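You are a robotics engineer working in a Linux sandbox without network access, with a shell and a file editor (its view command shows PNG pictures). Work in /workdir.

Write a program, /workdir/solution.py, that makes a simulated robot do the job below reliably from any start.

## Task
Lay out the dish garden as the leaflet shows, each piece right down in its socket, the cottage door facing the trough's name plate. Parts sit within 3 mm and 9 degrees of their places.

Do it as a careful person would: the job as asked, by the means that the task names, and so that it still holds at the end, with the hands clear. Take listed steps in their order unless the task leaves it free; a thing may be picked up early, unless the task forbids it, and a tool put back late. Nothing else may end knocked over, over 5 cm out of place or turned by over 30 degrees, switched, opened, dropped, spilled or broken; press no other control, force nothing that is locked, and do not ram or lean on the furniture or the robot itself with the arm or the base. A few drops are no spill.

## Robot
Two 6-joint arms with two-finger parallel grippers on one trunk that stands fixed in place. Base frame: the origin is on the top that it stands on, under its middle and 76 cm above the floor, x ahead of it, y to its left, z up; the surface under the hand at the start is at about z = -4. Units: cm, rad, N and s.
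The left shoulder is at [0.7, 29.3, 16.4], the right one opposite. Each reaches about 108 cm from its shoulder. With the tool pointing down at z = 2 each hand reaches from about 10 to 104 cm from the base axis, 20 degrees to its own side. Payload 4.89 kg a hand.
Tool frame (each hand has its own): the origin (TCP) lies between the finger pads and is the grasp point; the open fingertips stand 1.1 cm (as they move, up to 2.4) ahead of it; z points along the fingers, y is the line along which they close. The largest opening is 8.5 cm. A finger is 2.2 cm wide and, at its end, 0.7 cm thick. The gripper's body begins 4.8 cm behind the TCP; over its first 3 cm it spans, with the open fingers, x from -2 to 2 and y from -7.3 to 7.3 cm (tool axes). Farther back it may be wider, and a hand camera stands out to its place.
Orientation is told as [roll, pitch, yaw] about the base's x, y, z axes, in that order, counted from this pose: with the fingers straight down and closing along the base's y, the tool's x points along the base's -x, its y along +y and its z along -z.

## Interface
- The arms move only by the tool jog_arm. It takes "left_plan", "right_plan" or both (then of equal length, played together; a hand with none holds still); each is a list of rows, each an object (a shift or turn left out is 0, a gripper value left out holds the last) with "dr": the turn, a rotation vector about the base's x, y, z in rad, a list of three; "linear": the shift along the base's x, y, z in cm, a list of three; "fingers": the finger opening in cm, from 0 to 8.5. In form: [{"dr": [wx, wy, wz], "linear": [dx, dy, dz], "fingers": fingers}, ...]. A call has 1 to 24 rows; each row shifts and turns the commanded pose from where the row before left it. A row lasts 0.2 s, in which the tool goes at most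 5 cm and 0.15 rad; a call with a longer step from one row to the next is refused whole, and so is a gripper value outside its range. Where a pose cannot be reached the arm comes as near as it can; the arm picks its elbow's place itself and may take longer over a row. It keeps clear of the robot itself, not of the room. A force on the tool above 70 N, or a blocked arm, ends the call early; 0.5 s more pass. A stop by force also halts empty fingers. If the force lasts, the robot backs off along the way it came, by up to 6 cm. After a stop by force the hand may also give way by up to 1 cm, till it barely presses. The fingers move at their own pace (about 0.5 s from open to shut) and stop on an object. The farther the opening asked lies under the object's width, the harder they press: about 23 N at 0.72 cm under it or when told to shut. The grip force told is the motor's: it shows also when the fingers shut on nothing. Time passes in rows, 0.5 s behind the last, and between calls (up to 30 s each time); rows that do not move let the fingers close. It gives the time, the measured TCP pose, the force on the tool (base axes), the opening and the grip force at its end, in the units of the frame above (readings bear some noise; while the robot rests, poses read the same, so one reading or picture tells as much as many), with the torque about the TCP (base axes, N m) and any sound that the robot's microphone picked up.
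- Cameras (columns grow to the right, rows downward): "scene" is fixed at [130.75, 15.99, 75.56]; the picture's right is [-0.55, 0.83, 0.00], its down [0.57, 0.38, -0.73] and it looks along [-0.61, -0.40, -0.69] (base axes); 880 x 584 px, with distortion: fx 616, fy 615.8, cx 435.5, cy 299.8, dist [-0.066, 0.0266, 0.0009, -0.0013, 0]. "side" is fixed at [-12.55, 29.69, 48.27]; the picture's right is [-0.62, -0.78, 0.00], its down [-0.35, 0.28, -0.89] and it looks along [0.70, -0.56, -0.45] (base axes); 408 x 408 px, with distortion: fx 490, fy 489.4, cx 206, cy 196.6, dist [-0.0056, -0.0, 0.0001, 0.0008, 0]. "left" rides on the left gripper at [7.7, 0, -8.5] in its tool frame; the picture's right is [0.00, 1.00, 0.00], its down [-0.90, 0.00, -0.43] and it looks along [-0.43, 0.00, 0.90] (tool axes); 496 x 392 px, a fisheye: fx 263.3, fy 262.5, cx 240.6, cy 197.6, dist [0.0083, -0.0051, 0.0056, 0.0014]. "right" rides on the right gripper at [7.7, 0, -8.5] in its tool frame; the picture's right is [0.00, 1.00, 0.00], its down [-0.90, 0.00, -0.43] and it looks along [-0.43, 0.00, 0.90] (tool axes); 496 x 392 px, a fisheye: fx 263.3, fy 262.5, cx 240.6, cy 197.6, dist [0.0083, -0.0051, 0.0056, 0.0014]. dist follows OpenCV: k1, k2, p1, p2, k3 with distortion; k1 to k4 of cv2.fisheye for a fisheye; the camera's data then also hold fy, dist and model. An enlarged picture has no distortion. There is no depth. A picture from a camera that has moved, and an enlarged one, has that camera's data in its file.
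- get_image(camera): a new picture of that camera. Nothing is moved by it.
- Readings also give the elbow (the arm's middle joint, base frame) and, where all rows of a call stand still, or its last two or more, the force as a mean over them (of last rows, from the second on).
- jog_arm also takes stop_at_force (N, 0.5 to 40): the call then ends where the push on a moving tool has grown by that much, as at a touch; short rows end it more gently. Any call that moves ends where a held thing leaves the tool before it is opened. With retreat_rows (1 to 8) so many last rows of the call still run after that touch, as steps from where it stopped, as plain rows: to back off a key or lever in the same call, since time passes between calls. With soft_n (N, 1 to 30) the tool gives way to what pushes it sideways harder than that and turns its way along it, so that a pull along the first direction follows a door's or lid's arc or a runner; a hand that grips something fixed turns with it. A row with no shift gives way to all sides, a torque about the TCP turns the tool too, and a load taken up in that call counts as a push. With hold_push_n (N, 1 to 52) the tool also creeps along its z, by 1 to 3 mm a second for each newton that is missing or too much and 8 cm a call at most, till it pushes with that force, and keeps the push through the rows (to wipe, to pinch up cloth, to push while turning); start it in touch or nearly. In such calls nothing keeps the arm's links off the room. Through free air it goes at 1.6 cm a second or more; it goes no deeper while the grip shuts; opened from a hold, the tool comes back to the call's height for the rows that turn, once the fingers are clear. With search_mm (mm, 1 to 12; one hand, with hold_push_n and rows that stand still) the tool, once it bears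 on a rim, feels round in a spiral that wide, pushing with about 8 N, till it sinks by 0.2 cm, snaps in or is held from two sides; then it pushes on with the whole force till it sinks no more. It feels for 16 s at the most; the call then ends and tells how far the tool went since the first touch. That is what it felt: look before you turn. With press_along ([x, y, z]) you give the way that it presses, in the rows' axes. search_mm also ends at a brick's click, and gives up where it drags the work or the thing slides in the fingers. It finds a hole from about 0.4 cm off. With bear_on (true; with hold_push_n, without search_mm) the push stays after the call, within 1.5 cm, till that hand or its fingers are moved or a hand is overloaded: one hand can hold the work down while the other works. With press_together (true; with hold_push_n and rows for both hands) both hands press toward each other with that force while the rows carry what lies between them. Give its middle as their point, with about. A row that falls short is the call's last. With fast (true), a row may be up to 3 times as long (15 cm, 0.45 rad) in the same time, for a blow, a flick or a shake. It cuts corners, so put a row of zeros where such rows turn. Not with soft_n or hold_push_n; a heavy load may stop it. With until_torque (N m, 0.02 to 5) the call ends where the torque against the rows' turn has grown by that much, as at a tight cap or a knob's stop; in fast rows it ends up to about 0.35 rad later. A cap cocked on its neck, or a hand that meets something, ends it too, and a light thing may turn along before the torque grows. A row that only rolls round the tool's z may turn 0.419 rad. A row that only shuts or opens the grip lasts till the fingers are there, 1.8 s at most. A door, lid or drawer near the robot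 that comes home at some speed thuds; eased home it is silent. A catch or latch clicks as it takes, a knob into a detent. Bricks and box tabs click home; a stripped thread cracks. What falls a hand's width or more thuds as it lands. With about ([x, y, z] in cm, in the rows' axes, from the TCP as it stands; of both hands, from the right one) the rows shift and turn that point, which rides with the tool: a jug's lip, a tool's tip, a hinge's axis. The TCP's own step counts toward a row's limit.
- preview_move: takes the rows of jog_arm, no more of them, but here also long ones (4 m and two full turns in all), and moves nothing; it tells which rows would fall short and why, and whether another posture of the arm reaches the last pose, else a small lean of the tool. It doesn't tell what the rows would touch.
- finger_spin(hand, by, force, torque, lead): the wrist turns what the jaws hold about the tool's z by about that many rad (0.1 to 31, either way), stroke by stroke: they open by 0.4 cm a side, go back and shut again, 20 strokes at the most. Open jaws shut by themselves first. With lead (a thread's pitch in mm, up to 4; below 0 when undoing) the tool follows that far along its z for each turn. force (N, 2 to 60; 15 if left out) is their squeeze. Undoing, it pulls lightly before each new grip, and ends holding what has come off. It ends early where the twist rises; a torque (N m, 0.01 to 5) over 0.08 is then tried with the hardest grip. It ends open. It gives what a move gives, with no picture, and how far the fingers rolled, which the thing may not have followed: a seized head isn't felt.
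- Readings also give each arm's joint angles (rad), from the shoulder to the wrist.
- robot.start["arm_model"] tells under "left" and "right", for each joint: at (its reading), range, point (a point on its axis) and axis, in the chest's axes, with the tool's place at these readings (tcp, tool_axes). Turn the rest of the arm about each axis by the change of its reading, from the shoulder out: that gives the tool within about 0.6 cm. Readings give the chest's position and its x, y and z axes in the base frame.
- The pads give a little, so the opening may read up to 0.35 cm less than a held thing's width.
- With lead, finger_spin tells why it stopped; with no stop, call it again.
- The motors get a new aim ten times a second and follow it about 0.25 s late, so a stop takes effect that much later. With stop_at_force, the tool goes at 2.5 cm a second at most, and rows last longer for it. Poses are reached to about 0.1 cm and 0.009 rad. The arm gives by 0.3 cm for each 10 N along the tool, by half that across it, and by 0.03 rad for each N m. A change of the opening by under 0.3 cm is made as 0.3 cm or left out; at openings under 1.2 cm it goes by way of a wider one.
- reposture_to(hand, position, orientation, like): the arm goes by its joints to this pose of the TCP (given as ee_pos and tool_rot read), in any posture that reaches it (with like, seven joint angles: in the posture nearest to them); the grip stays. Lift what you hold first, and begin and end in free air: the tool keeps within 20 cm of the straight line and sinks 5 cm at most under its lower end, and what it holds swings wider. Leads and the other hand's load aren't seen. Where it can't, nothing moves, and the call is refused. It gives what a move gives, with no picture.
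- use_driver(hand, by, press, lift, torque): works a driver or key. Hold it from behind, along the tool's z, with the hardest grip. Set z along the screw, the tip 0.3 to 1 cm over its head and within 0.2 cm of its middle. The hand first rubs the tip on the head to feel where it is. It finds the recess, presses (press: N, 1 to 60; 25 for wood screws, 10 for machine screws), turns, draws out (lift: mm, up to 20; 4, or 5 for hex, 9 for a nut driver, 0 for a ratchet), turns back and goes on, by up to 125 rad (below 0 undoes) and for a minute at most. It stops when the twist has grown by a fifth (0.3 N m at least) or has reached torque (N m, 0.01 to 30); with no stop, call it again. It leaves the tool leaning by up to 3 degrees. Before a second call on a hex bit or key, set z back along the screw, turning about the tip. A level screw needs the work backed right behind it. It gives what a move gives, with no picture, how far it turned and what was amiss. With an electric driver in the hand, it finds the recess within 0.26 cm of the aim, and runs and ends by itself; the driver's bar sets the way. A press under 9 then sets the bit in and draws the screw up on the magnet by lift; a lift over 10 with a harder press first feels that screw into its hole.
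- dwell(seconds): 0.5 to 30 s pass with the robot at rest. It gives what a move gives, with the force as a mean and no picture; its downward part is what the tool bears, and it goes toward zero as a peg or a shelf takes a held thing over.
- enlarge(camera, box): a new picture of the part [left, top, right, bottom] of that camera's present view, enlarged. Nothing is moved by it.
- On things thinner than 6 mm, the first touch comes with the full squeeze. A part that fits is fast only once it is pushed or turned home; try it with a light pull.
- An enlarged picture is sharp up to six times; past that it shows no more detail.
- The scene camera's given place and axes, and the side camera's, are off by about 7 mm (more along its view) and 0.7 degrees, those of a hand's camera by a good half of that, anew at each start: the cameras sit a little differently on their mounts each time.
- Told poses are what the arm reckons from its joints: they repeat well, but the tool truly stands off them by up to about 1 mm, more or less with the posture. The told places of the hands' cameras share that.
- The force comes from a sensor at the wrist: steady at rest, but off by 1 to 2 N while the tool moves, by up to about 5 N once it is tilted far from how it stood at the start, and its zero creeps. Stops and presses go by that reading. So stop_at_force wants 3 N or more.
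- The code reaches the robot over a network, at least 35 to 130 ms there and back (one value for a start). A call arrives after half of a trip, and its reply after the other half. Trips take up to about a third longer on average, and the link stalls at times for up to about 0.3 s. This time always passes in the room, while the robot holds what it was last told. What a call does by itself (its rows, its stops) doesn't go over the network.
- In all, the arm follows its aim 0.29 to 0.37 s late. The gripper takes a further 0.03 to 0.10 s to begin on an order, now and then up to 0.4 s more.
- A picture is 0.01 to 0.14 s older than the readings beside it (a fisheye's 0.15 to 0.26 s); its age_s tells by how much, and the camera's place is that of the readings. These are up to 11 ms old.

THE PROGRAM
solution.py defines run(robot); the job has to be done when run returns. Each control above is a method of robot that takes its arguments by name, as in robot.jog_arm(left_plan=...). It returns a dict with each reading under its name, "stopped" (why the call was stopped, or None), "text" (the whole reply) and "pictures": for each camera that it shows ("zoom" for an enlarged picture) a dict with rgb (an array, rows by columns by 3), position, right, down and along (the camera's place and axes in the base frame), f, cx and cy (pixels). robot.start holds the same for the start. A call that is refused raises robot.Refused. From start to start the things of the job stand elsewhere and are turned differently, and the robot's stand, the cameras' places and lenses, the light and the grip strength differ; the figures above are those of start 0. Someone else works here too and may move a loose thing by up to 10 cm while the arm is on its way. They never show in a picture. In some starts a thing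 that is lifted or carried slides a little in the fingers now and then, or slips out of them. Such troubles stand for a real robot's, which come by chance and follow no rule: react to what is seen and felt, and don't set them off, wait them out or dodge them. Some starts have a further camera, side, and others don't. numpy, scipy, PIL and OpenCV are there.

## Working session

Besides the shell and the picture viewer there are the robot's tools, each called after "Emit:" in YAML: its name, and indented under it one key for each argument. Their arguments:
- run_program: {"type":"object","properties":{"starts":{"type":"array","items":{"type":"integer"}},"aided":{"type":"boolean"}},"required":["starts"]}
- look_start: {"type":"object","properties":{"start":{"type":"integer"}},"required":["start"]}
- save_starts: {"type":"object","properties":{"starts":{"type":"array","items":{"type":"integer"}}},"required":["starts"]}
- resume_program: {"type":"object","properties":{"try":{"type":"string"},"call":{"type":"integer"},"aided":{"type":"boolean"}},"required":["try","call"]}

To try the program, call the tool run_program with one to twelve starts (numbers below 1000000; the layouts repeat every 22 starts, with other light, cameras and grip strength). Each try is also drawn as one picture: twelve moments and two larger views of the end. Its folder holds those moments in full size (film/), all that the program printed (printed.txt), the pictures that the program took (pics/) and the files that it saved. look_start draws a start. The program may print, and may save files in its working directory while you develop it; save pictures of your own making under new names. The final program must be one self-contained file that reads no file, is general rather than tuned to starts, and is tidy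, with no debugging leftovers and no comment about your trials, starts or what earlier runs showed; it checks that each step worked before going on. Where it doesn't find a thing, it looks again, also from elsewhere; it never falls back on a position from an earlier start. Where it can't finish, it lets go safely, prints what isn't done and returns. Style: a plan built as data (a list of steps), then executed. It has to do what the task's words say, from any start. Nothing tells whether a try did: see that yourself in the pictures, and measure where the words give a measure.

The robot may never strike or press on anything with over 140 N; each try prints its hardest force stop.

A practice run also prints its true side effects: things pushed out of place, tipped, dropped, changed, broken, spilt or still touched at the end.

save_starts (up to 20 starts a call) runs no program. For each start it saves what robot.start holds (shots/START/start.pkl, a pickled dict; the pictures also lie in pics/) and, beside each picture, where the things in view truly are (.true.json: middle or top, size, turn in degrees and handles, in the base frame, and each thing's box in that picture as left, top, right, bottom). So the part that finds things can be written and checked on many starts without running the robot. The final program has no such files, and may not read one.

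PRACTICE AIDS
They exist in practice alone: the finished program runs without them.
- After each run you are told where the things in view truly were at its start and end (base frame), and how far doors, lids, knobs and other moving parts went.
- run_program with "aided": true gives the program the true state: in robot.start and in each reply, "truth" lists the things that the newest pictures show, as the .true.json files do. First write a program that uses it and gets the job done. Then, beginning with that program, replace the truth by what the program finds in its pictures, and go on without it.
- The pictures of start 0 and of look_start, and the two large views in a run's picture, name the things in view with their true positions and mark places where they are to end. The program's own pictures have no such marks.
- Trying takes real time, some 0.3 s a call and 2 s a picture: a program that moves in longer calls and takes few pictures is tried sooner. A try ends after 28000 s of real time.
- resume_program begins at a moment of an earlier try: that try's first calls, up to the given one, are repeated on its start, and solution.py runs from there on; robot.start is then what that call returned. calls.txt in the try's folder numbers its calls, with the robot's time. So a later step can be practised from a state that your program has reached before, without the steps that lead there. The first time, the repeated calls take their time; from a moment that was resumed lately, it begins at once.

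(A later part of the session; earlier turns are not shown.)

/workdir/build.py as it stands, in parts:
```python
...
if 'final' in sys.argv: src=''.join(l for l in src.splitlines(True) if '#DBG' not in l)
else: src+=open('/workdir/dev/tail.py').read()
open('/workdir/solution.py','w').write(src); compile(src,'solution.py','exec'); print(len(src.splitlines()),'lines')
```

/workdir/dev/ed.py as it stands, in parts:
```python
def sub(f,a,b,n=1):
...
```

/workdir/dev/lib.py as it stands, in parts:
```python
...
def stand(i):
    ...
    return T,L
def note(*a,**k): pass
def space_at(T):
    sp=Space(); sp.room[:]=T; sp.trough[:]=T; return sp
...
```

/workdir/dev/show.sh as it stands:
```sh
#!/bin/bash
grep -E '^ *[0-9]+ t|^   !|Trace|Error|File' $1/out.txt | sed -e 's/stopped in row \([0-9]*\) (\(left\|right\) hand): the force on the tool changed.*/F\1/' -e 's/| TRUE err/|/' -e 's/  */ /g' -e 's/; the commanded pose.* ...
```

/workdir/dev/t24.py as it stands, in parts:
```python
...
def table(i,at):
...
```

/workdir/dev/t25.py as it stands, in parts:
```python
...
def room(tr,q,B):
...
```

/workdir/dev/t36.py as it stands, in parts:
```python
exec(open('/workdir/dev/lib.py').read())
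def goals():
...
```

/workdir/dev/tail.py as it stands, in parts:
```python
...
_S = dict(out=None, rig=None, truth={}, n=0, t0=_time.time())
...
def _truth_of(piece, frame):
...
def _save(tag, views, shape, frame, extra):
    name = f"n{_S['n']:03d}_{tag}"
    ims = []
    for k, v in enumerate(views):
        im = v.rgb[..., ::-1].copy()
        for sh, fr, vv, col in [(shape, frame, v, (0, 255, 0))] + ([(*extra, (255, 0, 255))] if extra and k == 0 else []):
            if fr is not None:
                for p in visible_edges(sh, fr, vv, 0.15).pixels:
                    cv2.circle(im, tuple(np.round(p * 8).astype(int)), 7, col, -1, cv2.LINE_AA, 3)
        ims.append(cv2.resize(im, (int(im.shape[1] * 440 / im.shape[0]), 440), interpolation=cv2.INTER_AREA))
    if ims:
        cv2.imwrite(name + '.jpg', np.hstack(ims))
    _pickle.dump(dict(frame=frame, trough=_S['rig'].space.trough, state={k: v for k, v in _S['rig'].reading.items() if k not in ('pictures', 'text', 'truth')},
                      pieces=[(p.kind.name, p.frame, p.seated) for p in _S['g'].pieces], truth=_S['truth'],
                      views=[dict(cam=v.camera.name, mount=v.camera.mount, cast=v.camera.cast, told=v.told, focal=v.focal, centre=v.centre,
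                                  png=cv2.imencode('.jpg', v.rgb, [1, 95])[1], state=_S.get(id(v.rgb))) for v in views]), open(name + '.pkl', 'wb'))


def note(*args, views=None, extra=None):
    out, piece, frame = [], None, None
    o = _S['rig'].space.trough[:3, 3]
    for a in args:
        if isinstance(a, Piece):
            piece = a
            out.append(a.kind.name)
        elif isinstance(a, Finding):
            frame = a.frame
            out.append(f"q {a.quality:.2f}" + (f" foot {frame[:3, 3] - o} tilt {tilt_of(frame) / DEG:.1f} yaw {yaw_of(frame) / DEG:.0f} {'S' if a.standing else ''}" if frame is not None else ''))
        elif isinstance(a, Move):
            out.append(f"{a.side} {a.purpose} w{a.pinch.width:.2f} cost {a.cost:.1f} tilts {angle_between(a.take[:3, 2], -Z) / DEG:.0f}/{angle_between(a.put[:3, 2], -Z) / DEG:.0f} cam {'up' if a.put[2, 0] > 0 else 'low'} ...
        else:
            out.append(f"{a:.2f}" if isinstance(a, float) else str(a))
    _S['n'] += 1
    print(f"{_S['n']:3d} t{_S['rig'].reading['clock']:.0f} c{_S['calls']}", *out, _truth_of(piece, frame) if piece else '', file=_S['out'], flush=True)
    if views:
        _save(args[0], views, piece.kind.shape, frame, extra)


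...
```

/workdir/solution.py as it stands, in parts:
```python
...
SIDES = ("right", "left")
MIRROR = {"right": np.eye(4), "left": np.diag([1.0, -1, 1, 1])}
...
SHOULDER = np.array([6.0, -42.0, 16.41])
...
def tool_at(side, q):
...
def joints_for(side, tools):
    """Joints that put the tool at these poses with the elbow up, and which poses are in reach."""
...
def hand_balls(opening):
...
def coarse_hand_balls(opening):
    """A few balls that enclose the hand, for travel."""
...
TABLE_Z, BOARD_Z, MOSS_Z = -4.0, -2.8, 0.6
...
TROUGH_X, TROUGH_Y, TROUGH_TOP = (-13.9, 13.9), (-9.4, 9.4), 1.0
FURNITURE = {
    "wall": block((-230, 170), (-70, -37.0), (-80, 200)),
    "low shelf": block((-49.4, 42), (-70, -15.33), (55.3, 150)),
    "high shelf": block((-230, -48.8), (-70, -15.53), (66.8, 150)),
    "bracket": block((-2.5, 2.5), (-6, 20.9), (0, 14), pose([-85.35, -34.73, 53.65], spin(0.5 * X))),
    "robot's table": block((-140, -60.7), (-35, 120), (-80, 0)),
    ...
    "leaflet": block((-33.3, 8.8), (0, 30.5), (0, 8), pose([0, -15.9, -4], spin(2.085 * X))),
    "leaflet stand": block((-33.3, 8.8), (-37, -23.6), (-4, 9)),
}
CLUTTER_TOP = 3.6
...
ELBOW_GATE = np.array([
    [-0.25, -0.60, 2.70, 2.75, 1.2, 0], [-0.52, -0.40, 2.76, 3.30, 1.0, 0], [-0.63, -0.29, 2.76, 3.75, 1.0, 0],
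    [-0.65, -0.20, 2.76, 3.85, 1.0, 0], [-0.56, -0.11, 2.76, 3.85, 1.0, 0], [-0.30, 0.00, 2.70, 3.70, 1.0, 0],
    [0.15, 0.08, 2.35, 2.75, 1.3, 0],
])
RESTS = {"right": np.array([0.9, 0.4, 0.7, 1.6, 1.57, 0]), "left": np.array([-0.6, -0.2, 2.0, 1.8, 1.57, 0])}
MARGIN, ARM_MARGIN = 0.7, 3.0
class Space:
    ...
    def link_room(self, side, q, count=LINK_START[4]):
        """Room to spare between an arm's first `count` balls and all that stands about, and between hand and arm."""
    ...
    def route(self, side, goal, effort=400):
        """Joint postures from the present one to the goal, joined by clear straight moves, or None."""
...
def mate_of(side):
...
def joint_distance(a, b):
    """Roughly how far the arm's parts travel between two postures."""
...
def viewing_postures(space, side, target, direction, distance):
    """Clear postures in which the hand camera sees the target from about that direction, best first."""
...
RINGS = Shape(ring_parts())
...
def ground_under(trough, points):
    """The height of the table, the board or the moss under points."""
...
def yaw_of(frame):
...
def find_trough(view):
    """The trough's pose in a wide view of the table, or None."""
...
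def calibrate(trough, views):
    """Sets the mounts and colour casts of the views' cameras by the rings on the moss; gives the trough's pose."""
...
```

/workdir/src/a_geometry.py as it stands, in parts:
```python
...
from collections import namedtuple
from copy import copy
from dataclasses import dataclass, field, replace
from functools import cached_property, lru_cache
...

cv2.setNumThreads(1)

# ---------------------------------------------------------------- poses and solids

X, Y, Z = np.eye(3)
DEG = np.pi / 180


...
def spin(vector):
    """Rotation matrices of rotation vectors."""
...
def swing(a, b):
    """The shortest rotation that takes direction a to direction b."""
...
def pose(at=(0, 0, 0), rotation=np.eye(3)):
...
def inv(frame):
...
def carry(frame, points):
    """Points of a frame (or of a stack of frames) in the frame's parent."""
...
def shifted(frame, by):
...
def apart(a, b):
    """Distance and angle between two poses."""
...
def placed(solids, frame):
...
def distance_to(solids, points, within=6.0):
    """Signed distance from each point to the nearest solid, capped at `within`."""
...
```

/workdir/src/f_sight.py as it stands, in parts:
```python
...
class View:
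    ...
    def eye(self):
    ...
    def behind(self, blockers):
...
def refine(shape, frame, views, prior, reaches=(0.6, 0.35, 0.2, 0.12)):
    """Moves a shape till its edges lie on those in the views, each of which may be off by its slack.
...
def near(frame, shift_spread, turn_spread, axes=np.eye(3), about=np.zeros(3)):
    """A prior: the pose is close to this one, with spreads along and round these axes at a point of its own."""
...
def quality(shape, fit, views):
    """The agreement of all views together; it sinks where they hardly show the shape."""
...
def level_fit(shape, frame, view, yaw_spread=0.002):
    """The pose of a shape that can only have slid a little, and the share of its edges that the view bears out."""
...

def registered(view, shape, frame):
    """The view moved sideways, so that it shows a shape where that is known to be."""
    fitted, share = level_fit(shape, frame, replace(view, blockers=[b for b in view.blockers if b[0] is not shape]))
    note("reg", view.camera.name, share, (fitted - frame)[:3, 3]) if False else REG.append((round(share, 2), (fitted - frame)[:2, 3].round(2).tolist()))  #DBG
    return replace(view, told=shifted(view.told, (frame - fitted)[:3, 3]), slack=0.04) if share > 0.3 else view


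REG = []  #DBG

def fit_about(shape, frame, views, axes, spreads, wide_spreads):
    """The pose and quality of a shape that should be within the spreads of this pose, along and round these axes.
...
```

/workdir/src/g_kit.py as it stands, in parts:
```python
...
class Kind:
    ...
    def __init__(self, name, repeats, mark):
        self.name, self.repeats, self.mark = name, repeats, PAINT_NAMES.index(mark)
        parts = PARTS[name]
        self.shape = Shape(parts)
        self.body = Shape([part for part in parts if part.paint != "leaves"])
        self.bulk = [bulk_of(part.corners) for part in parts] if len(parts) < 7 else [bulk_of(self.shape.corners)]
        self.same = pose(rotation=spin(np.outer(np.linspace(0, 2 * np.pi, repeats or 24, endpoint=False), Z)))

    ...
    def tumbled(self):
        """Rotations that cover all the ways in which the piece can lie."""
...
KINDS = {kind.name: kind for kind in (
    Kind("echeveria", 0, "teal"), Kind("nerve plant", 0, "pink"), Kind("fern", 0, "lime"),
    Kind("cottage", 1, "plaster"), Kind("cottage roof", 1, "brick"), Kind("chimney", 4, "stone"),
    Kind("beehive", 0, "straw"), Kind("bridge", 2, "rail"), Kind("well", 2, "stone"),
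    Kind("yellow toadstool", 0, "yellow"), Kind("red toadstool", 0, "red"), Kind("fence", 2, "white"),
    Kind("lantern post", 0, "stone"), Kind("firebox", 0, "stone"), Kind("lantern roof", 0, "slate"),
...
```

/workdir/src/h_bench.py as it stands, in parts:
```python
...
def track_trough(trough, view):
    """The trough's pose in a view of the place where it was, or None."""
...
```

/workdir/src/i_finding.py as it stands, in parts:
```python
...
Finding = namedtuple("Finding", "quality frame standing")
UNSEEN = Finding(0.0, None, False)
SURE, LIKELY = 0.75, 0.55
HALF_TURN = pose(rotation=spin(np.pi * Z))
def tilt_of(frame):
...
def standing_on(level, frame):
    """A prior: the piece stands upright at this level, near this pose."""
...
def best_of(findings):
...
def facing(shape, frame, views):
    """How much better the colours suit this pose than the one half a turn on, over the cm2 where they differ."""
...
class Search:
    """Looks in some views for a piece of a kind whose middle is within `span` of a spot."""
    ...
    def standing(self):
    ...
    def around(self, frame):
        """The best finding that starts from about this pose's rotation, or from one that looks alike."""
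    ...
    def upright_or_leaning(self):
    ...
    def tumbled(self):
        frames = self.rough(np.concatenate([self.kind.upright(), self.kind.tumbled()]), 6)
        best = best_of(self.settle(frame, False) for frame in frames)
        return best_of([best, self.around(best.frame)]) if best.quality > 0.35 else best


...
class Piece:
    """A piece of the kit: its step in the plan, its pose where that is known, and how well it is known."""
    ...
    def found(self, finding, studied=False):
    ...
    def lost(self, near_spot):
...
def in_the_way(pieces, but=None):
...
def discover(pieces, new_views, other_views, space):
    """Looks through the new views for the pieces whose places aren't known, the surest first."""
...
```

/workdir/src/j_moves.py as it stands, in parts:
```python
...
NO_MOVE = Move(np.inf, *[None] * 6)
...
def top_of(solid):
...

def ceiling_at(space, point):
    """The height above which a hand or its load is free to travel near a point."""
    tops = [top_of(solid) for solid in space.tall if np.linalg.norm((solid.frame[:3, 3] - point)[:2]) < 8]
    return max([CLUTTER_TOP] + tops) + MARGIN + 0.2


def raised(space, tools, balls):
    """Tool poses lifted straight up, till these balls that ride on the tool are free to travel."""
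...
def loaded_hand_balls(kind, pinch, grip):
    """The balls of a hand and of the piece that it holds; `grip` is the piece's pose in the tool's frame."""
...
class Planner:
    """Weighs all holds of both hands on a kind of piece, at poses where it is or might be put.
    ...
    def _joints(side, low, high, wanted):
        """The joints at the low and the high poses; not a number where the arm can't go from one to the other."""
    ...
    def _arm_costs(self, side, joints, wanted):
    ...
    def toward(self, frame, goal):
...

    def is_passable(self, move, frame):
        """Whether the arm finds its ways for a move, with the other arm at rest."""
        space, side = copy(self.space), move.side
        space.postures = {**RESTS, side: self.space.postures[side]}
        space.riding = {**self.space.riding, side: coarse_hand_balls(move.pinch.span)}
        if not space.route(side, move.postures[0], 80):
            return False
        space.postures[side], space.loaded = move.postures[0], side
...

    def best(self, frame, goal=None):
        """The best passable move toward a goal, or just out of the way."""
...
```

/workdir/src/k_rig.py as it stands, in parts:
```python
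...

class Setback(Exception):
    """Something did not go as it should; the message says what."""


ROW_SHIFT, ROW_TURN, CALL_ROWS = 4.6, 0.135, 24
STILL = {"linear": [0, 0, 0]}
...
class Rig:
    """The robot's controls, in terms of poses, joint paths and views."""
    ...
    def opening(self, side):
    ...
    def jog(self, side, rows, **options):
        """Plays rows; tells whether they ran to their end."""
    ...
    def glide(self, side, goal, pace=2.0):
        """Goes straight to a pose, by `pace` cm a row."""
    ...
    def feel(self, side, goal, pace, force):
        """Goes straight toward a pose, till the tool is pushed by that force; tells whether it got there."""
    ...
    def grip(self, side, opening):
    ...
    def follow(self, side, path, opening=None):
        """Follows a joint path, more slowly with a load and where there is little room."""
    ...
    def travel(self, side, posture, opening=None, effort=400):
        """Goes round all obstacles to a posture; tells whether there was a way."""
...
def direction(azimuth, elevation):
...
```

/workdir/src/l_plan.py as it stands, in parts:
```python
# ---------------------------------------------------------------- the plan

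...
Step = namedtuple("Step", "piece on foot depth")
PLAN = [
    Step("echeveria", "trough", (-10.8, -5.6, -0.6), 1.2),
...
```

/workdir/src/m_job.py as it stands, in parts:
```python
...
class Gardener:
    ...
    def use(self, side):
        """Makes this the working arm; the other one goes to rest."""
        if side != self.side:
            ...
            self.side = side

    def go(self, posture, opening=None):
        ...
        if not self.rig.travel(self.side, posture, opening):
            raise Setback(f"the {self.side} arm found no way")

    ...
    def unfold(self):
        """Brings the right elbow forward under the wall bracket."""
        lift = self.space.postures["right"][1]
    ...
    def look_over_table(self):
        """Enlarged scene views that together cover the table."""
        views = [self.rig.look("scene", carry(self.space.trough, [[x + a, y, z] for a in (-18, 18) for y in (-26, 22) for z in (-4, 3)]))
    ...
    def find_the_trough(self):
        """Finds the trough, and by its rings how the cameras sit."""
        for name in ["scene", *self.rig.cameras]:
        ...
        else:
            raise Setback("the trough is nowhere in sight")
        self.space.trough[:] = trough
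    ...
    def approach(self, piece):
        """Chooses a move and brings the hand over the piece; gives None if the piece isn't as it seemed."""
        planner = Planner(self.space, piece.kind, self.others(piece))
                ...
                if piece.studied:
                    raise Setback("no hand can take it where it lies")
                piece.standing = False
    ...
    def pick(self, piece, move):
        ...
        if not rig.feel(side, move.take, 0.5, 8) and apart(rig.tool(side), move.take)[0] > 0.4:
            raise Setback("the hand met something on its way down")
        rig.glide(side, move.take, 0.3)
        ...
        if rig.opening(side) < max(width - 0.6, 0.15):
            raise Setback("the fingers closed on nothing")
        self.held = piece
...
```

```bash
cd /workdir && git -C /workdir status >/dev/null 2>&1; mv src/m_job.py snap/old_m_job.py && cat > src/m_scout.py <<'E'
# ---------------------------------------------------------------- getting about and looking round

# Sights are (azimuth, elevation) in degrees, from the thing looked at to the camera.
TROUGH_SIGHTS = {"left": [(150, 80), (90, 50), (180, 50), (30, 60)], "right": [(150, 45), (90, 55), (0, 70), (180, 80)]}
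SURVEY_SIGHTS = [(120, 55), (200, 55)]
STUDY_SIGHTS = [(0, 70), (50, 35), (-50, 35), (120, 40), (-120, 40), (180, 55)]
SURVEY_SPOTS = [(-46, -19), (-52, -3), (-48, 15), (-30, -9), (-28, 14), (-8, 17), (0, -3), (12, 17), (26, 10), (26, -7),
                (19, -19), (-45, 32), (-20, 32), (5, 32), (25, 32), (-46, -31), (22, -31)]


class Scout:
    """Moves the arms, one at a time, and keeps track of the trough and the pieces."""

    def __init__(self, robot):
        self.rig = Rig(robot)
        self.space = self.rig.space
        self.pieces = [Piece(KINDS[step.piece], step) for step in LEAFLET]
        self.side, self.held = "left", None

    def others(self, but=None):
        return [piece for piece in self.pieces if piece.frame is not None and piece is not but and piece is not self.held]

    def mind_pieces(self):
        self.space.tall = tall_solids(self.others())

    def go(self, posture, opening=None):
        self.mind_pieces()
        if not self.rig.travel(self.side, posture, opening):
            raise Setback(f"the {self.side} arm found no way")

    def rest(self):
        self.go(RESTS[self.side])

    def use(self, side):
        """Makes this the working arm; the other one goes to rest."""
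        if side != self.side:
            self.rest()
            self.side = side

    def unfold(self):
        """Brings the right elbow forward under the wall bracket."""
        lift = self.space.postures["right"][1]
        for first in np.argsort(np.abs(ELBOW_GATE[:, 1] - lift)) if lift < -0.08 else ():
            if path := self.space.route("right", ELBOW_GATE[first], effort=30):
                return self.rig.follow("right", path + list(ELBOW_GATE[first + 1:]))

    def look(self, name, spot, radius):
        """A list with a camera's view of a spot; empty where the spot is out of its sight."""
        view = self.rig.look(name, around(spot, radius))
        return [view] if view else []

    def look_from(self, spot, radius, sight, distance, sides=None):
        """A list with a hand camera's view of a spot from about that sight; empty where no arm gets there."""
        self.mind_pieces()
        for side in sides or (self.side, mate_of(self.side)):
            for posture in islice(viewing_postures(self.space, side, spot, direction(*sight), distance), 3):
                self.use(side)
                if self.rig.travel(side, posture, effort=100):
                    return self.look(side, spot, radius)
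        return []

    def look_round(self, spot, radius, count, skip=0):
        """Close views of a spot from several sides, turned away from the leaflet."""
        x, y, _ = spot - carry(self.space.room, FURNITURE["leaflet stand"].frame[:3, 3])
        sights = [(np.arctan2(y, x) / DEG + azimuth, elevation) for azimuth, elevation in STUDY_SIGHTS[skip:]]
        return list(islice((view for sight in sights for view in self.look_from(spot, radius, sight, 22)), count))

    def look_over_table(self):
        """Enlarged scene views that together cover the table."""
        tiles = [[[x + a, y, z] for a in (-18, 18) for y in (-26, 22) for z in (-4, 3)] for x in (-45, -17, 14)]
        return [view for tile in tiles if (view := self.rig.look("scene", carry(self.space.room, tile)))]

    def unhidden(self, views, piece):
        """The views, minding that the other pieces may hide this one."""
        return [view.behind(in_the_way(self.others(piece))) for view in views]

    def find_the_trough(self):
        """Finds the trough, and by its rings how the cameras sit."""
        sightings = (find_trough(replace(self.rig.look(name), blockers=[])) for name in ["scene", *self.rig.cameras])
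        trough = next((trough for trough in sightings if trough is not None), None)
        if trough is None:
            raise Setback("the trough is nowhere in sight")
        self.space.room[:] = self.space.trough[:] = trough
        views = []
        for side in ("left", "right"):
            self.use(side)
            if side == "right":
                self.unfold()
            for sight in TROUGH_SIGHTS[side]:
                views += self.look_from(trough[:3, 3], 16, sight, 32, [side])
            self.rest()
            if side == "left":
                views += self.look("scene", trough[:3, 3], 18)
            self.space.room[:] = self.space.trough[:] = trough = calibrate(trough, views)
            note("trough", trough[:3, 3], yaw_of(trough), len(views), [c.mount[:3, 3] for c in self.rig.cameras.values()])  #DBG

    def watch_trough(self):
        """Sees whether the trough has slid, with all that it and its board bear; gives the views of it."""
        before = self.space.trough.copy()
        views = self.look("scene", before[:3, 3], 17)
        for view in views:
            now = track_trough(before, view.behind(in_the_way(self.pieces)))
            if now is not None and np.dot(apart(before, now), (1, TROUGH_X[1])) > 0.15:
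                note("SLID", (now - before)[:3, 3], yaw_of(now) - yaw_of(before))  #DBG
                for piece in self.others():
                    if ground_under(before, piece.middle) > TABLE_Z:
                        piece.frame = now @ inv(before) @ piece.frame
                self.space.trough[:] = now
        return views

    def lookouts(self, last_seen):
        """Yields new views of the table, each time with older ones that may help; first round the spot last seen."""
        spots = list(carry(self.space.room, [[*spot, TABLE_Z + 2] for spot in SURVEY_SPOTS]))
        if last_seen is not None:
            spots.sort(key=lambda spot: np.linalg.norm(spot - last_seen))
            yield self.look_from(last_seen, 14, (120, 70), 32), self.look("scene", last_seen, 14)
        for sight in SURVEY_SIGHTS:
            self.rest()
            self.watch_trough()
            wide = self.look_over_table()
            yield wide, []
            for spot in spots:
                yield self.look_from(spot, 14, sight, 32), wide

    def find(self, wanted):
        """Looks round till the places of these pieces are known, or there is nowhere left to look."""
        for new, older in self.lookouts(wanted[0].last_seen):
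            discover(self.pieces, new, older, self.space)
            while unsure := next((piece for piece in self.others() if piece.quality < SURE and not piece.studied), None):
                self.study(unsure)
                if unsure.frame is None:
                    discover(self.pieces, new, older, self.space)
            if all(piece.frame is not None for piece in wanted):
                return

    def find_the_pieces(self):
        self.find(self.pieces)

    def study(self, piece):
        """Looks at a piece from several sides, to tell how it lies; forgets its place if it isn't there."""
        spot, radius = piece.middle, piece.kind.shape.radius + 3.5
        views = self.look_round(spot, radius, 2) + self.look("scene", spot, radius)
        search = views and Search(piece.kind, self.unhidden(views, piece), spot, 2.6, self.space)
        finding = best_of([search.standing(), search.tumbled()] if search else [])
        note("study", piece, finding, views=self.unhidden(views, piece))  #DBG
        if finding.quality > LIKELY:
            piece.found(finding, studied=True)
        else:
            piece.rejected.append((spot, finding))
            piece.lost(spot)
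            discover(self.pieces, views, [], self.space)

    def locate(self, piece):
        """Makes sure that a piece's pose is known well enough to choose a hold; tells whether it is."""
        for _ in range(5):
            if piece.frame is None:
                self.find([piece])
            if piece.frame is None:
                likeliest = best_of(finding for _, finding in piece.rejected)
                if likeliest.quality < POSSIBLE:
                    return False
                piece.rejected.clear()
                piece.found(likeliest, studied=True)
            if piece.standing or piece.studied:
                return True
            self.study(piece)
        return False

    def confirm(self, piece):
        """Measures a piece anew from the hand that is about to take it; tells whether it is still as it seemed."""
        shape = piece.kind.shape
        views = self.unhidden([view for name in (self.side, "scene") for view in self.look(name, piece.middle, shape.radius + 2)], piece)
        if not views:
            return piece.studied
        if piece.studied:
            prior = (standing_on(piece.frame[2, 3], piece.frame) if piece.standing
                     else near(piece.frame, 0.2, 0.04, about=shape.middle))
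            fit = refine(shape, piece.frame, views, prior, (0.35, 0.2, 0.12))
            finding = Finding(quality(shape, fit, views), fit.frame, piece.standing)
            good = finding.quality > 0.65 * piece.quality
        else:
            finding = Search(piece.kind, views, piece.middle, 1.4, self.space).upright_or_leaning()
            good = finding.standing and finding.quality > 0.68
        note("confirm", piece, finding, good, views=views)  #DBG
        if good:
            piece.frame = finding.frame
        else:
            piece.standing = piece.studied = False
        return good
E
cat > src/n_job.py <<'E'
# ---------------------------------------------------------------- taking and seating pieces

ATTEMPTS, DESCENTS = 10, 3
HOVER, FAR = 0.9, 90.0
# How far a pose usually strays, and how far it may: along and then round the axes of the tool, or of the base.
IN_HAND = (0.15, 0.05, 0.15, 0.015, 0.06, 0.03), (0.35, 0.08, 0.35, 0.04, 0.2, 0.05)
BY_LEAVES = (0.15, 0.08, 0.15, 0.04, 0.06, 0.04), (0.35, 0.15, 0.35, 0.13, 0.2, 0.13)
IN_SOCKET = (0.08, 0.08, 0.08, 0.02, 0.02, 0.04), (0.4, 0.4, 0.5, 0.15, 0.15, 0.1)
SEATED_SHIFT, SEATED_TURN = 0.25, 6.5 * DEG


class Gardener(Scout):
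    """Takes the pieces and seats them. While a piece is held, `grip` is its pose in the tool's frame."""

    def __init__(self, robot):
        super().__init__(robot)
        self.grip, self.squeeze = None, 0.0

    @property
    def tool(self):
        return self.rig.tool(self.side)

    def support_of(self, piece):
        return next((other for other in self.pieces if other.kind.name == piece.step.on), None)

    def place_of(self, piece):
        support = self.support_of(piece)
        return (self.place_of(support) if support else self.space.trough) @ pose(piece.step.foot)

    def base_of(self, piece):
        """The shape and pose of what a piece goes on."""
        support = self.support_of(piece)
        return (support.kind.shape, support.frame) if support else (RINGS, self.space.trough)

    def planner(self, piece):
        self.mind_pieces()
        return Planner(self.space, piece.kind, self.others(piece), piece.shunned)

    def approach(self, piece, goal):
        """Chooses a move and brings the hand over the piece; gives None if the piece isn't as it seemed."""
        planner, seen = self.planner(piece), NO_MOVE
        for looks_left in (2, 1, 0):
            move = planner.best(piece.frame, goal)
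            if not move.side:
                if piece.studied and goal is not None:
                    self.make_room(piece)
                raise Setback("no hand can take it where it lies")
            note("move", piece, move)  #DBG
            self.use(move.side)
            self.space.riding[move.side] = coarse_hand_balls(move.pinch.span)
            self.go(move.postures[0], move.pinch.span)
            if not looks_left or seen.side == move.side and joint_distance(seen.postures[0], move.postures[0]) < 20:
                return move
            if not self.confirm(piece):
                return None
            seen = move

    def make_room(self, piece):
        """Moves the loose piece aside that lies nearest to this one or to its place."""
        spots = np.array([piece.middle, self.place_of(piece)[:3, 3]])
        gaps = {other: np.linalg.norm(spots - other.middle, axis=1).min() for other in self.others(piece) if not other.seated}
        if gaps and gaps[nearest := min(gaps, key=gaps.get)] < 14 and self.locate(nearest):
            self.handle(nearest, None)

    def is_holding(self):
        return self.held is not None and self.rig.opening(self.side) > self.squeeze + 0.2

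    def pick(self, piece, move):
        """Takes the piece and lifts it."""
        rig, side = self.rig, self.side
        if rig.feel(side, move.take, 0.5, 8):
            rig.glide(side, move.take, 0.3)
        elif apart(self.tool, move.take)[0] < 0.4:
            rig.glide(side, shifted(self.tool, 0.15 * Z), 0.3)
        else:
            raise Setback("the hand met something on its way down")
        self.squeeze = 0.0 if move.purpose == "fetch" else max(move.pinch.width - 1.0, 0.0)
        rig.grip(side, self.squeeze)
        note("gripped", rig.opening(side), move.pinch.width, rig.reading[side + "_force"])  #DBG
        self.held, self.grip = piece, inv(self.tool) @ piece.frame
        piece.rejected.clear()
        if not self.is_holding():
            raise Setback("the fingers closed on nothing")
        self.space.loaded, self.space.riding[side] = side, loaded_hand_balls(piece.kind, move.pinch, self.grip)
        rig.glide(side, shifted(self.tool, 1.8 * Z), 0.5)
        rig.glide(side, tool_at(side, move.postures[0])[0])

    def sight(self, piece, goal, base):
        """Measures how the piece sits in the hand; gives the goal as the hand's camera sees it, by its base."""
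        shape = piece.kind.shape
        piece.frame = self.tool @ self.grip
        spot = carry(piece.frame, Z)
        own, scene = (self.unhidden(self.look(name, spot, shape.radius + 3.0), piece) for name in (self.side, "scene"))
        if base and own:
            offset = displacement(own[0], *base, [(shape, piece.frame)])
            goal = shifted(goal, offset)
            scene = [registered(view, base[0], shifted(base[1], offset), [(shape, piece.frame)]) for view in scene]
        views = [replace(view, slack=0.02) for view in own] + scene
        frame, agreed = fit_about(shape, piece.frame, views, self.tool[:3, :3], *(BY_LEAVES if piece.kind.leafy else IN_HAND))
        note("sight", piece, Finding(agreed, frame, False), "moved", frame[:3, 3] - piece.frame[:3, 3], apart(frame, piece.frame)[1] / DEG, views=views, extra=base and own and (base[0], shifted(base[1], offset), replace(own[0], blockers=[b for b in own[0].blockers if b[0] is not base[0]] + [(shape, frame)])))  #DBG
        if agreed < POSSIBLE:
            raise Setback("it doesn't sit in the hand as it should")
        piece.frame, self.grip = frame, inv(self.tool) @ frame
        return goal if piece.kind.repeats else pose(goal[:3, 3], swing(frame[:3, 2], Z) @ frame[:3, :3])

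    def bring_over(self, piece, goal, height, base=None):
        """Holds the piece at a height over a goal, by sight; gives the tool's pose that would put it there."""
        rig, side, aim = self.rig, self.side, goal @ inv(self.grip)
        for _ in range(3):
            if not rig.feel(side, shifted(aim, height * Z), 0.5, 6):
                rig.glide(side, shifted(self.tool, HOVER * Z), 0.5)
            before, seen = aim, self.sight(piece, goal, base)
            aim = seen @ inv(self.grip)
            if not self.planner(piece).has_room(side, aim, rig.opening(side)):
                raise Setback("the hand has no room to set it down")
            if np.all(np.less(apart(before, aim), (0.6, 7 * DEG))):
                break
        return aim

    def insert(self, piece, goal):
        """Lowers the piece into its socket, and feels for the socket where it meets the rim."""
        rig, side, depth = self.rig, self.side, piece.step.depth

        def press(force):
            rig.feel(side, shifted(aim, -0.6 * Z), 0.12, force)
            note("touch", (self.tool - aim)[:3, 3], rig.reading[side + "_force"], bool(rig.reading["stopped"]))  #DBG
            return self.tool[2, 3] - aim[2, 3]

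        for _ in range(DESCENTS):
            aim = self.bring_over(piece, goal, depth + HOVER, self.base_of(piece))
            if rig.feel(side, shifted(aim, (depth + 0.4) * Z), 0.3, 6):
                rig.glide(side, shifted(aim, (depth + 0.3) * Z), 0.3)
            short = press(4)
            if short > max(0.3, depth - 0.6):
                rig.jog(side, [STILL] * 3, hold_push_n=10, search_mm=3.5, press_along=[0, 0, -1])
                note("search", (self.tool - aim)[:3, 3], rig.reading[side + "_force"], rig.reading["text"].split("search")[-1][:90].replace("\n", " "))  #DBG
                short = self.tool[2, 3] - aim[2, 3]
            if short > 0.15:
                short = press(8)
            if short < 0.3:
                return
            rig.glide(side, shifted(self.tool, (depth + HOVER - short) * Z), 0.4)
        raise Setback("it doesn't go into its socket")

    def set_down(self, aim):
        """Lowers the tool toward a pose, and on till what it holds bears on the table."""
        if self.rig.feel(self.side, shifted(aim, 0.7 * Z), 0.5, 5):
            self.rig.feel(self.side, shifted(aim, -2.0 * Z), 0.12, 4)

    def rise(self):
        self.mind_pieces()
        self.rig.glide(self.side, raised(self.space, self.tool, self.space.riding[self.side]), 1.5)

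    def let_go(self, opening):
        if self.held:
            self.held.frame = self.tool @ self.grip
        self.held = self.space.loaded = None
        self.rig.grip(self.side, opening)
        self.space.riding[self.side] = coarse_hand_balls(self.rig.opening(self.side))
        self.rise()

    def sits_right(self, piece, frame):
        place, middle = self.place_of(piece), piece.kind.shape.middle
        turn = min(apart(frame, like)[1] for like in place @ piece.kind.same) if piece.kind.repeats else tilt_of(frame)
        return np.linalg.norm(carry(frame, middle) - carry(place, middle)) < SEATED_SHIFT and turn < SEATED_TURN

    def check(self, piece, from_above=True):
        """Looks whether a piece sits right down in its place; where that is in doubt, from further sides too."""
        shape, views = piece.kind.shape, self.watch_trough()
        place = self.place_of(piece)
        spot, radius = carry(place, shape.middle), shape.radius + 3.0
        for skip in (0, 1)[1 - from_above:]:
            views += self.look_round(spot, radius, 2, skip) if skip else self.look(self.side, spot, radius)
            shown = [registered(view, *self.base_of(piece), [(shape, place)]) for view in self.unhidden(views, piece)]
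            frame, agreed = fit_about(shape, place, shown, np.eye(3), *IN_SOCKET)
            if piece.kind.repeats == 1 and facing(shape, frame, shown) < 0:
                frame = frame @ HALF_TURN
            note("check", piece, Finding(agreed, frame, False), "off", carry(frame, shape.middle) - spot, views=shown)  #DBG
            if agreed > LIKELY and self.sits_right(piece, frame):
                break
        if agreed < POSSIBLE or not self.sits_right(piece, frame):
            piece.found(Finding(SURE, frame, False), studied=agreed > LIKELY)
        else:
            piece.frame, piece.studied, piece.seated = place, True, True

    def recover(self, piece):
        """Frees the hand after a setback; what it still holds is set down on the open table."""
        rig, side = self.rig, self.side
        with suppress(Setback):
            if self.is_holding():
                self.rise()
                self.go(self.planner(piece).parking(side, self.tool))
        with suppress(Setback):
            if self.is_holding():
                corners = carry(self.tool @ self.grip, piece.kind.body.corners)
                self.set_down(shifted(self.tool, (ground_under(self.space.trough, corners) - corners[:, 2]).max() * Z))
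        slipped = self.held and not self.is_holding()
        with suppress(Setback):
            self.let_go(max(rig.opening(side), self.squeeze + 1.0) + 1.0)
        piece.standing = piece.studied = False
        if slipped and np.linalg.norm((piece.frame - self.place_of(piece))[:2, 3]) < 1.0:
            self.check(piece)
        elif slipped:
            piece.lost(np.r_[piece.middle[:2], ground_under(self.space.trough, piece.middle) + 1.5])

    def handle(self, piece, goal):
        """Takes a piece to a goal or a step nearer to it; with no goal, to the open table."""
        move = None
        try:
            move = self.approach(piece, goal)
            if move:
                self.carry_out(piece, move)
        except Setback as setback:
            note("SETBACK", piece, setback)  #DBG
            print(f"{piece.kind.name}: {setback}")
            piece.shunned += [move] if move else []
            self.recover(piece)

    def carry_out(self, piece, move):
        goal = move.put @ inv(move.take) @ piece.frame
        self.pick(piece, move)
        self.go(move.postures[2])
        if move.purpose == "seat":
            piece.frame, trough = self.tool @ self.grip, self.space.trough.copy()
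            self.watch_trough()
            if apart(trough, self.space.trough)[0] > 2.0:
                raise Setback("the trough has been moved")
            self.insert(piece, self.space.trough @ inv(trough) @ goal)
            self.let_go(max(move.pinch.span, self.rig.opening(self.side) + 0.8))
            self.check(piece)
        else:
            upright = move.purpose == "stage" and tilt_of(goal) < 0.1
            self.set_down(self.bring_over(piece, goal, HOVER + 0.3) if upright else goal @ inv(self.grip))
            self.let_go(max(move.pinch.span, self.rig.opening(self.side) + 0.8))
            piece.found(Finding(SURE, piece.frame, upright or piece.standing))

    def bring_near(self, piece):
        """Fetches a far piece early, if the arm would have no room for it once the pieces before it stand."""
        if piece.frame is None or min(np.linalg.norm(piece.middle - carry(MIRROR[side], SHOULDER)) for side in SIDES) < FAR:
            return
        built = [replace(other, frame=self.place_of(other)) for other in self.pieces[:self.pieces.index(piece)]]
        later = copy(self.space)
        later.tall = tall_solids(built)
        move = Planner(later, piece.kind, built, []).toward(piece.frame, self.place_of(piece))
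        if later.tall and (move.purpose in (None, "fetch") or later.link_room(move.side, move.postures[:2]).min() < 0):
            spot = piece.middle
            for _ in range(3):
                if self.locate(piece) and np.linalg.norm(piece.middle - spot) < 10:
                    self.handle(piece, None)

    def seat(self, piece):
        """Works on a piece till it is seen to sit in its place."""
        support = self.support_of(piece)
        for _ in range(ATTEMPTS):
            if piece.seated or support and not support.seated or not self.locate(piece):
                return
            self.handle(piece, self.place_of(piece))

    def inspect(self):
        """Looks the whole garden over, and checks closely each piece that doesn't seem to sit as it was left."""
        self.rest()
        views = self.watch_trough()
        for sight in ((100, 50), (180, 55)):
            views += self.look_from(self.space.trough[:3, 3] + 2 * Z, 16, sight, 32)
        views = [registered(view, RINGS, self.space.trough, in_the_way(self.pieces)) for view in views]
        for piece in [piece for piece in self.pieces if piece.seated]:
            shape, shown = piece.kind.shape, self.unhidden(views, piece)
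            fit = refine(shape, piece.frame, shown, near(piece.frame, 0.15, 0.05, about=shape.middle), (0.3, 0.15))
            note("inspect", piece, Finding(quality(shape, fit, shown), fit.frame, False), "off", carry(fit.frame, shape.middle) - piece.middle)  #DBG
            covered = any(other.seated and self.support_of(other) is piece for other in self.pieces)
            if not covered and (quality(shape, fit, shown) < LIKELY or not self.sits_right(piece, fit.frame)):
                self.check(piece, from_above=False)


# ---------------------------------------------------------------- the job

def make_plan(pieces):
    """The steps of the job, each a method of the gardener with its arguments."""
    seating = [(Gardener.seat, piece) for piece in pieces]
    return [(Gardener.find_the_pieces,), *[(Gardener.bring_near, piece) for piece in pieces], *seating,
            (Gardener.inspect,), *seating, (Gardener.rest,)]


def run(robot):
    gardener = Gardener(robot)
    try:
        gardener.find_the_trough()
    except Setback as setback:
        print(f"Not done: nothing is laid out, because {setback}")
        return
    for action, *arguments in make_plan(gardener.pieces):
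        try:
            action(gardener, *arguments)
        except Setback as setback:
            note("STEP SETBACK", action.__name__, setback)  #DBG
            print(f"{action.__name__.replace('_', ' ')}: {setback}")
    left = [piece.kind.name for piece in gardener.pieces if not piece.seated]
    print("Not done: " + ", ".join(left) if left else "Every piece was seen to sit in its place.")
E
python - <<'E'
exec(open('/workdir/dev/ed.py').read())
sub('a_geometry.py','from copy import copy\n','from contextlib import suppress\nfrom copy import copy\n')
sub('l_plan.py','PLAN = [','LEAFLET = [')
sub('l_plan.py','---- the plan','---- the leaflet')
sub('i_finding.py','SURE, LIKELY = 0.75, 0.55','SURE, LIKELY, POSSIBLE = 0.75, 0.55, 0.35')
sub('i_finding.py','if best.quality > 0.35 else','if best.quality > POSSIBLE else')
sub('g_kit.py','''        self.bulk = [''','''        self.leafy = len(self.body.parts) < len(parts)
        self.bulk = [''')
sub('f_sight.py',open('/workdir/src/f_sight.py').read().split('def registered')[1].split('REG = []')[0].join(['def registered','']),'''def displacement(view, shape, frame, in_front):
    """How far to the side a view shows a shape from where that is; nothing if it hardly shows the shape."""
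    blockers = [blocker for blocker in view.blockers if blocker[0] is not shape] + in_front
    fitted, share = level_fit(shape, frame, replace(view, blockers=blockers))
    REG.append((view.camera.name[0], round(float(share), 2), (fitted - frame)[:2, 3].round(2).tolist()))  #DBG
    return (fitted - frame)[:3, 3] * (share > 0.3)


def registered(view, shape, frame, in_front):
    """The view moved sideways, so that it shows a shape where that is known to be."""
    offset = displacement(view, shape, frame, in_front)
    return replace(view, told=shifted(view.told, -offset), slack=0.04) if offset.any() else view


''')
sub('j_moves.py','''def ceiling_at(''','''def tall_solids(pieces):
    return [solid for piece in pieces for solid in placed(piece.kind.bulk, piece.frame) if top_of(solid) > CLUTTER_TOP]


def ceiling_at(''')
sub('j_moves.py','''    def is_passable(''','''    def has_room(self, side, tool, opening):
        """Whether the hand can be at this pose, or all but."""
        q, reachable = joints_for(side, tool)
        balls = hand_balls(opening)
        gaps = distance_to(self.ground + self.things, carry(tool, balls[:, :3])) - balls[:, 3]
        return reachable[0] and gaps.min() > -0.35 and self.space.link_room(side, q)[0] > -MARGIN - 0.3

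    def parking(self, side, tool):
        """The nearest posture from which the tool, leaning as it does, can come down on a free spot of the table."""
        tools = np.array([pose([*spot[:2], tool[2, 3]], spin(yaw * DEG * Z) @ tool[:3, :3])
                          for spot in self.stage_spots for yaw in range(0, 360, 20)])
        low = tools.copy()
        low[:, 2, 3] = TABLE_Z + 2
        joints = self._joints(side, low, tools, np.full(len(tools), True))
        costs = self._arm_costs(side, joints, True) + joint_distance(np.nan_to_num(joints[1]), self.space.postures[side]) / 300
        if np.isinf(costs.min()):
            raise Setback("no free spot is in reach")
        return joints[1, costs.argmin()]

    def is_passable(''')
# move Setback up front
sub('k_rig.py','''class Setback(Exception):
    """Something did not go as it should; the message says what."""


''','')
sub('a_geometry.py','''cv2.setNumThreads(1)
''','''cv2.setNumThreads(1)


class Setback(Exception):
    """Something did not go as it should; the message says what."""

''')
sub('dev/tail.py',"trough=_S['rig'].space.trough,","trough=_S['rig'].space.trough, room=_S['rig'].space.room,")
sub('dev/tail.py',"told=v.told, focal","told=v.told, slack=v.slack, focal")
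sub('dev/tail.py',"*out, _truth_of(piece, frame) if piece else '', file=_S['out'], flush=True)","*out, _truth_of(piece, frame) if piece else '', *(['REG', REG] if REG else []), file=_S['out'], flush=True)\n    REG.clear()")
sub('dev/lib.py',"def note(*a,**k): pass","def note(*a,**k): pass\nPLAN=LEAFLET")
E
sed -n '/^def displacement/,/^def fit_about/p' src/f_sight.py; python build.py; python -m pyflakes solution.py 2>&1 | head
```

```text
def displacement(view, shape, frame, in_front):
    """How far to the side a view shows a shape from where that is; nothing if it hardly shows the shape."""
    blockers = [blocker for blocker in view.blockers if blocker[0] is not shape] + in_front
    fitted, share = level_fit(shape, frame, replace(view, blockers=blockers))
    REG.append((view.camera.name[0], round(float(share), 2), (fitted - frame)[:2, 3].round(2).tolist()))  #DBG
    return (fitted - frame)[:3, 3] * (share > 0.3)


def registered(view, shape, frame, in_front):
    """The view moved sideways, so that it shows a shape where that is known to be."""
    offset = displacement(view, shape, frame, in_front)
    return replace(view, told=shifted(view.told, -offset), slack=0.04) if offset.any() else view


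REG = []  #DBG


def fit_about(shape, frame, views, axes, spreads, wide_spreads):
2477 lines
python3.13: No module named pyflakes
```

```bash
cd /workdir && ls runs | tail -12; bash dev/show.sh runs/013_start1 170 | grep -E 'sight|check' | head -40
```

```text
011_start0
012_start0
012_start14
012_start17
012_start21
012_start3
012_start5
013_start1
013_start6
014_start6
015_start6
016_start6
 23 t137 c57 sight echeveria q 0.84 foot [-11.02 -5.72 1.47] tilt 1.3 yaw 121 in hand [-0.23 -0.19 -0.01] 1.50 base [-0. -0.17 -0.02] | [-0.17 -0.11 -0.03] tilt 0 yaw 59.
 27 t150 c66 check echeveria q 0.92 foot [-10.79 -5.8 -0.62] tilt 0.3 yaw 120 off [ 0. -0.2 0.38] | [-0.18 -0.14 -0.02] tilt 0 yaw 58.0 foot -0.6
 35 t220 c95 sight nerve plant q 0.61 foot [-5.63 -5.5 1.69] tilt 5.2 yaw -22 in hand [0.34 0.05 0.14] 5.40 base [-0.01 -0.02 0. ] | [0.16 0.2 0.13] tilt 14 yaw 122.0 foo
 40 t241 c105 check nerve plant q 0.92 foot [-5.87 -5.87 -0.29] tilt 7.5 yaw -24 off [ 0.13 -0.37 0.71] | [ 0.15 -0.06 0.14] tilt 13 yaw 124.0 foot -0.9
 45 t265 c118 sight fern q 0.88 foot [ 2.25 -5.64 1.57] tilt 3.0 yaw -62 in hand [ 0.27 -0.14 0.07] 3.27 base [ 0.18 -0.13 -0.01] | [0.01 0.09 0.02] tilt 5 yaw 79.0 foot 
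 50 t285 c128 check fern q 0.95 foot [ 2.14 -5.7 -0.62] tilt 1.6 yaw -60 off [ 0.14 -0.2 0.38] | [0.02 0.1 0.03] tilt 0 yaw 79.0 foot -0.6
 63 t370 c164 sight cottage q 0.75 foot [ 8.72 -4.55 1.48] tilt 0.1 yaw -1 in hand [ 0.07 -0.05 0.01] 0.49 base [ 0.17 -0.09 -0. ] | [ 0.02 0.01 -0.02] tilt 0 yaw 180.0 f
 67 t383 c173 check cottage q 0.81 foot [ 8.91 -4.63 -0.22] tilt 0.6 yaw 0 off [ 0.21 -0.14 0.23] | [ 0.02 0.06 -0.02] tilt 0 yaw -180.0 foot -0.2
 72 t404 c186 sight cottage roof q 0.85 foot [ 8.87 -4.62 4.93] tilt 0.5 yaw 0 in hand [-0.02 0. 0.05] 0.53 base [ 0.03 -0.01 0.04] | [ 0.09 0.04 -0.02] tilt 1 yaw 180.0 
 76 t417 c195 check cottage roof q 0.92 foot [ 8.97 -4.57 3.35] tilt 0.1 yaw -1 off [0.05 0.03 0.07] | [-0.03 0.1 -0. ] tilt 0 yaw 180.0 foot 3.3
 84 t470 c222 SETBACK chimney it is nowhere in sight clock: 470.5
107 t716 c331 sight chimney q 0.76 foot [ 7.81 -4.6 7.62] tilt 0.4 yaw -0 in hand [ 0.05 -0. 0.03] 0.57 base [ 0.01 0. -0. ] | [-0. 0.07 0.02] tilt 1 yaw -179.0 foot 7.6
111 t730 c340 check chimney q 0.83 foot [ 7.8 -4.47 5.03] tilt 0.1 yaw 1 off [0.03 0.09 0.38] | [0. 0.1 0.03] tilt 0 yaw -179.0 foot 5.0
120 t805 c371 sight beehive q 0.83 foot [-10.56 -0.09 1.46] tilt 1.2 yaw -60 in hand [-0.02 -0.06 -0.05] 0.97 base [ 0.03 -0.08 0. ] | [-0.02 -0.01 0.01] tilt 2 yaw 28.0 
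125 t821 c381 check beehive q 0.97 foot [-10.52 -0.34 -0.58] tilt 0.5 yaw -60 off [ 0.08 -0.33 -0.01] | [-0. -0.06 -0.03] tilt 0 yaw 28.0 foot -0.6
130 t845 c394 sight bridge q 0.57 foot [-2.89 1.09 1.54] tilt 1.0 yaw 180 in hand [-0.1 -0.1 0.01] 0.84 base [ 0.19 -0.3 -0.05] | [ 0.02 -0.07 0.04] tilt 1 yaw -180.0 foo
134 t858 c403 check bridge q 0.70 foot [-2.64 0.88 -0.55] tilt 0.1 yaw -180 off [ 0.16 -0.32 0.25] | [-0.04 -0.05 0.05] tilt 0 yaw -180.0 foot -0.6
139 t882 c416 sight well q 0.74 foot [4.59 1.76 1.6 ] tilt 0.6 yaw 0 in hand [-0.03 0.02 0.02] 0.25 base [ 0.05 -0.35 -0.05] | [-0.09 -0.15 -0.05] tilt 1 yaw 0.0 foot 1.6
143 t896 c425 check well q 0.75 foot [ 4.77 1.38 -0.2 ] tilt 0.3 yaw -0 off [ 0.07 -0.32 0.1 ] | [-0.11 -0.15 -0.05] tilt 0 yaw 0.0 foot -0.2
148 t916 c438 sight yellow toadstool q 0.73 foot [-5.54 6.2 1.51] tilt 0.9 yaw -0 in hand [ 0.05 -0.01 -0.02] 1.08 base [ 0.05 -0.29 0.02] | [-0.17 -0.15 0.01] tilt 1 yaw
152 t929 c447 check yellow toadstool q 0.80 foot [-5.51 5.92 -0.46] tilt 0.2 yaw -0 off [ 0.1 -0.27 0.09] | [-0. -0. 0.14] tilt 0 yaw 1.0 foot -0.6
157 t968 c463 sight red toadstool q 0.63 foot [10.99 1.58 1.48] tilt 0.3 yaw 30 in hand [0.05 0.07 0.05] 0.50 base [ 0.11 -0.05 -0. ] | [-0.01 0.13 0.08] tilt 0 yaw 167.0
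161 t981 c472 check red toadstool q 0.78 foot [11.12 1.43 -0.38] tilt 0.5 yaw 30 off [0.12 0.02 0.17] | [0.03 0.11 0.22] tilt 0 yaw 167.0 foot -0.6
166 t1010 c486 sight fence q 0.67 foot [3.72 6.52 1.45] tilt 1.2 yaw -0 in hand [-0.02 -0.04 0. ] 0.96 base [ 0.03 -0.26 0. ] | [-0.08 -0.17 0.05] tilt 0 yaw 180.0 foot 1
171 t1029 c496 check fence q 0.83 foot [ 3.81 6.28 -0.62] tilt 0.5 yaw 0 off [ 0.02 -0.33 0.28] | [-0.08 -0.14 -0.02] tilt 0 yaw -180.0 foot -0.6
176 t1065 c512 sight fence q 0.63 foot [9.98 6.64 1.39] tilt 0.2 yaw -0 in hand [-0.03 0. -0.11] 0.38 base [ 0.11 -0.04 0.01] | [-0.02 0.11 0.09] tilt 0 yaw 180.0 foot 1.
180 t1078 c521 check fence q 0.76 foot [10.1 6.58 -0.48] tilt 0.3 yaw 1 off [ 0.11 -0.02 0.42] | [-0.09 0.15 0.12] tilt 0 yaw -180.0 foot -0.6
185 t1111 c536 sight lantern post q 0.57 foot [-10.3 5.68 1.47] tilt 0.3 yaw 121 in hand [-0.1 -0.04 -0.04] 0.13 base [ 0.06 -0.17 0.02] | [ 0.01 -0.05 -0.08] tilt 1 yaw 
190 t1140 c546 check lantern post q 0.81 foot [-10.24 5.29 -0.6 ] tilt 0.1 yaw 118 off [-0.14 -0.51 -0. ] | [-0.04 -0.14 -0.05] tilt 0 yaw 61.0 foot -0.6
195 t1170 c560 sight firebox q 0.73 foot [-10.19 5.32 4.63] tilt 0.6 yaw -75 in hand [ 0.01 -0.04 0.03] 0.39 base [-0.02 0.1 0.01] | [ 0. -0.02 0.03] tilt 0 yaw 87.0 foot
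199 t1182 c569 check firebox q 0.81 foot [-10.14 5.47 3.08] tilt 0.4 yaw -74 off [0.1 0.18 0.08] | [-0.04 0.04 0.08] tilt 0 yaw 88.0 foot 3.0
207 t1226 c593 sight lantern roof q 0.46 foot [-10.09 5.43 6.34] tilt 0.5 yaw -30 in hand [-0.04 -0.02 -0.01] 0.64 base [-0.04 -0.12 0.01] | [ 0.02 -0.11 -0.06] tilt 0 ya
211 t1239 c602 check lantern roof q 0.72 foot [-10.24 5.4 4.78] tilt 0.3 yaw -29 off [-0.09 -0.07 -0.1 ] | [-0.04 -0.13 -0.02] tilt 0 yaw -174.0 foot 4.8
```

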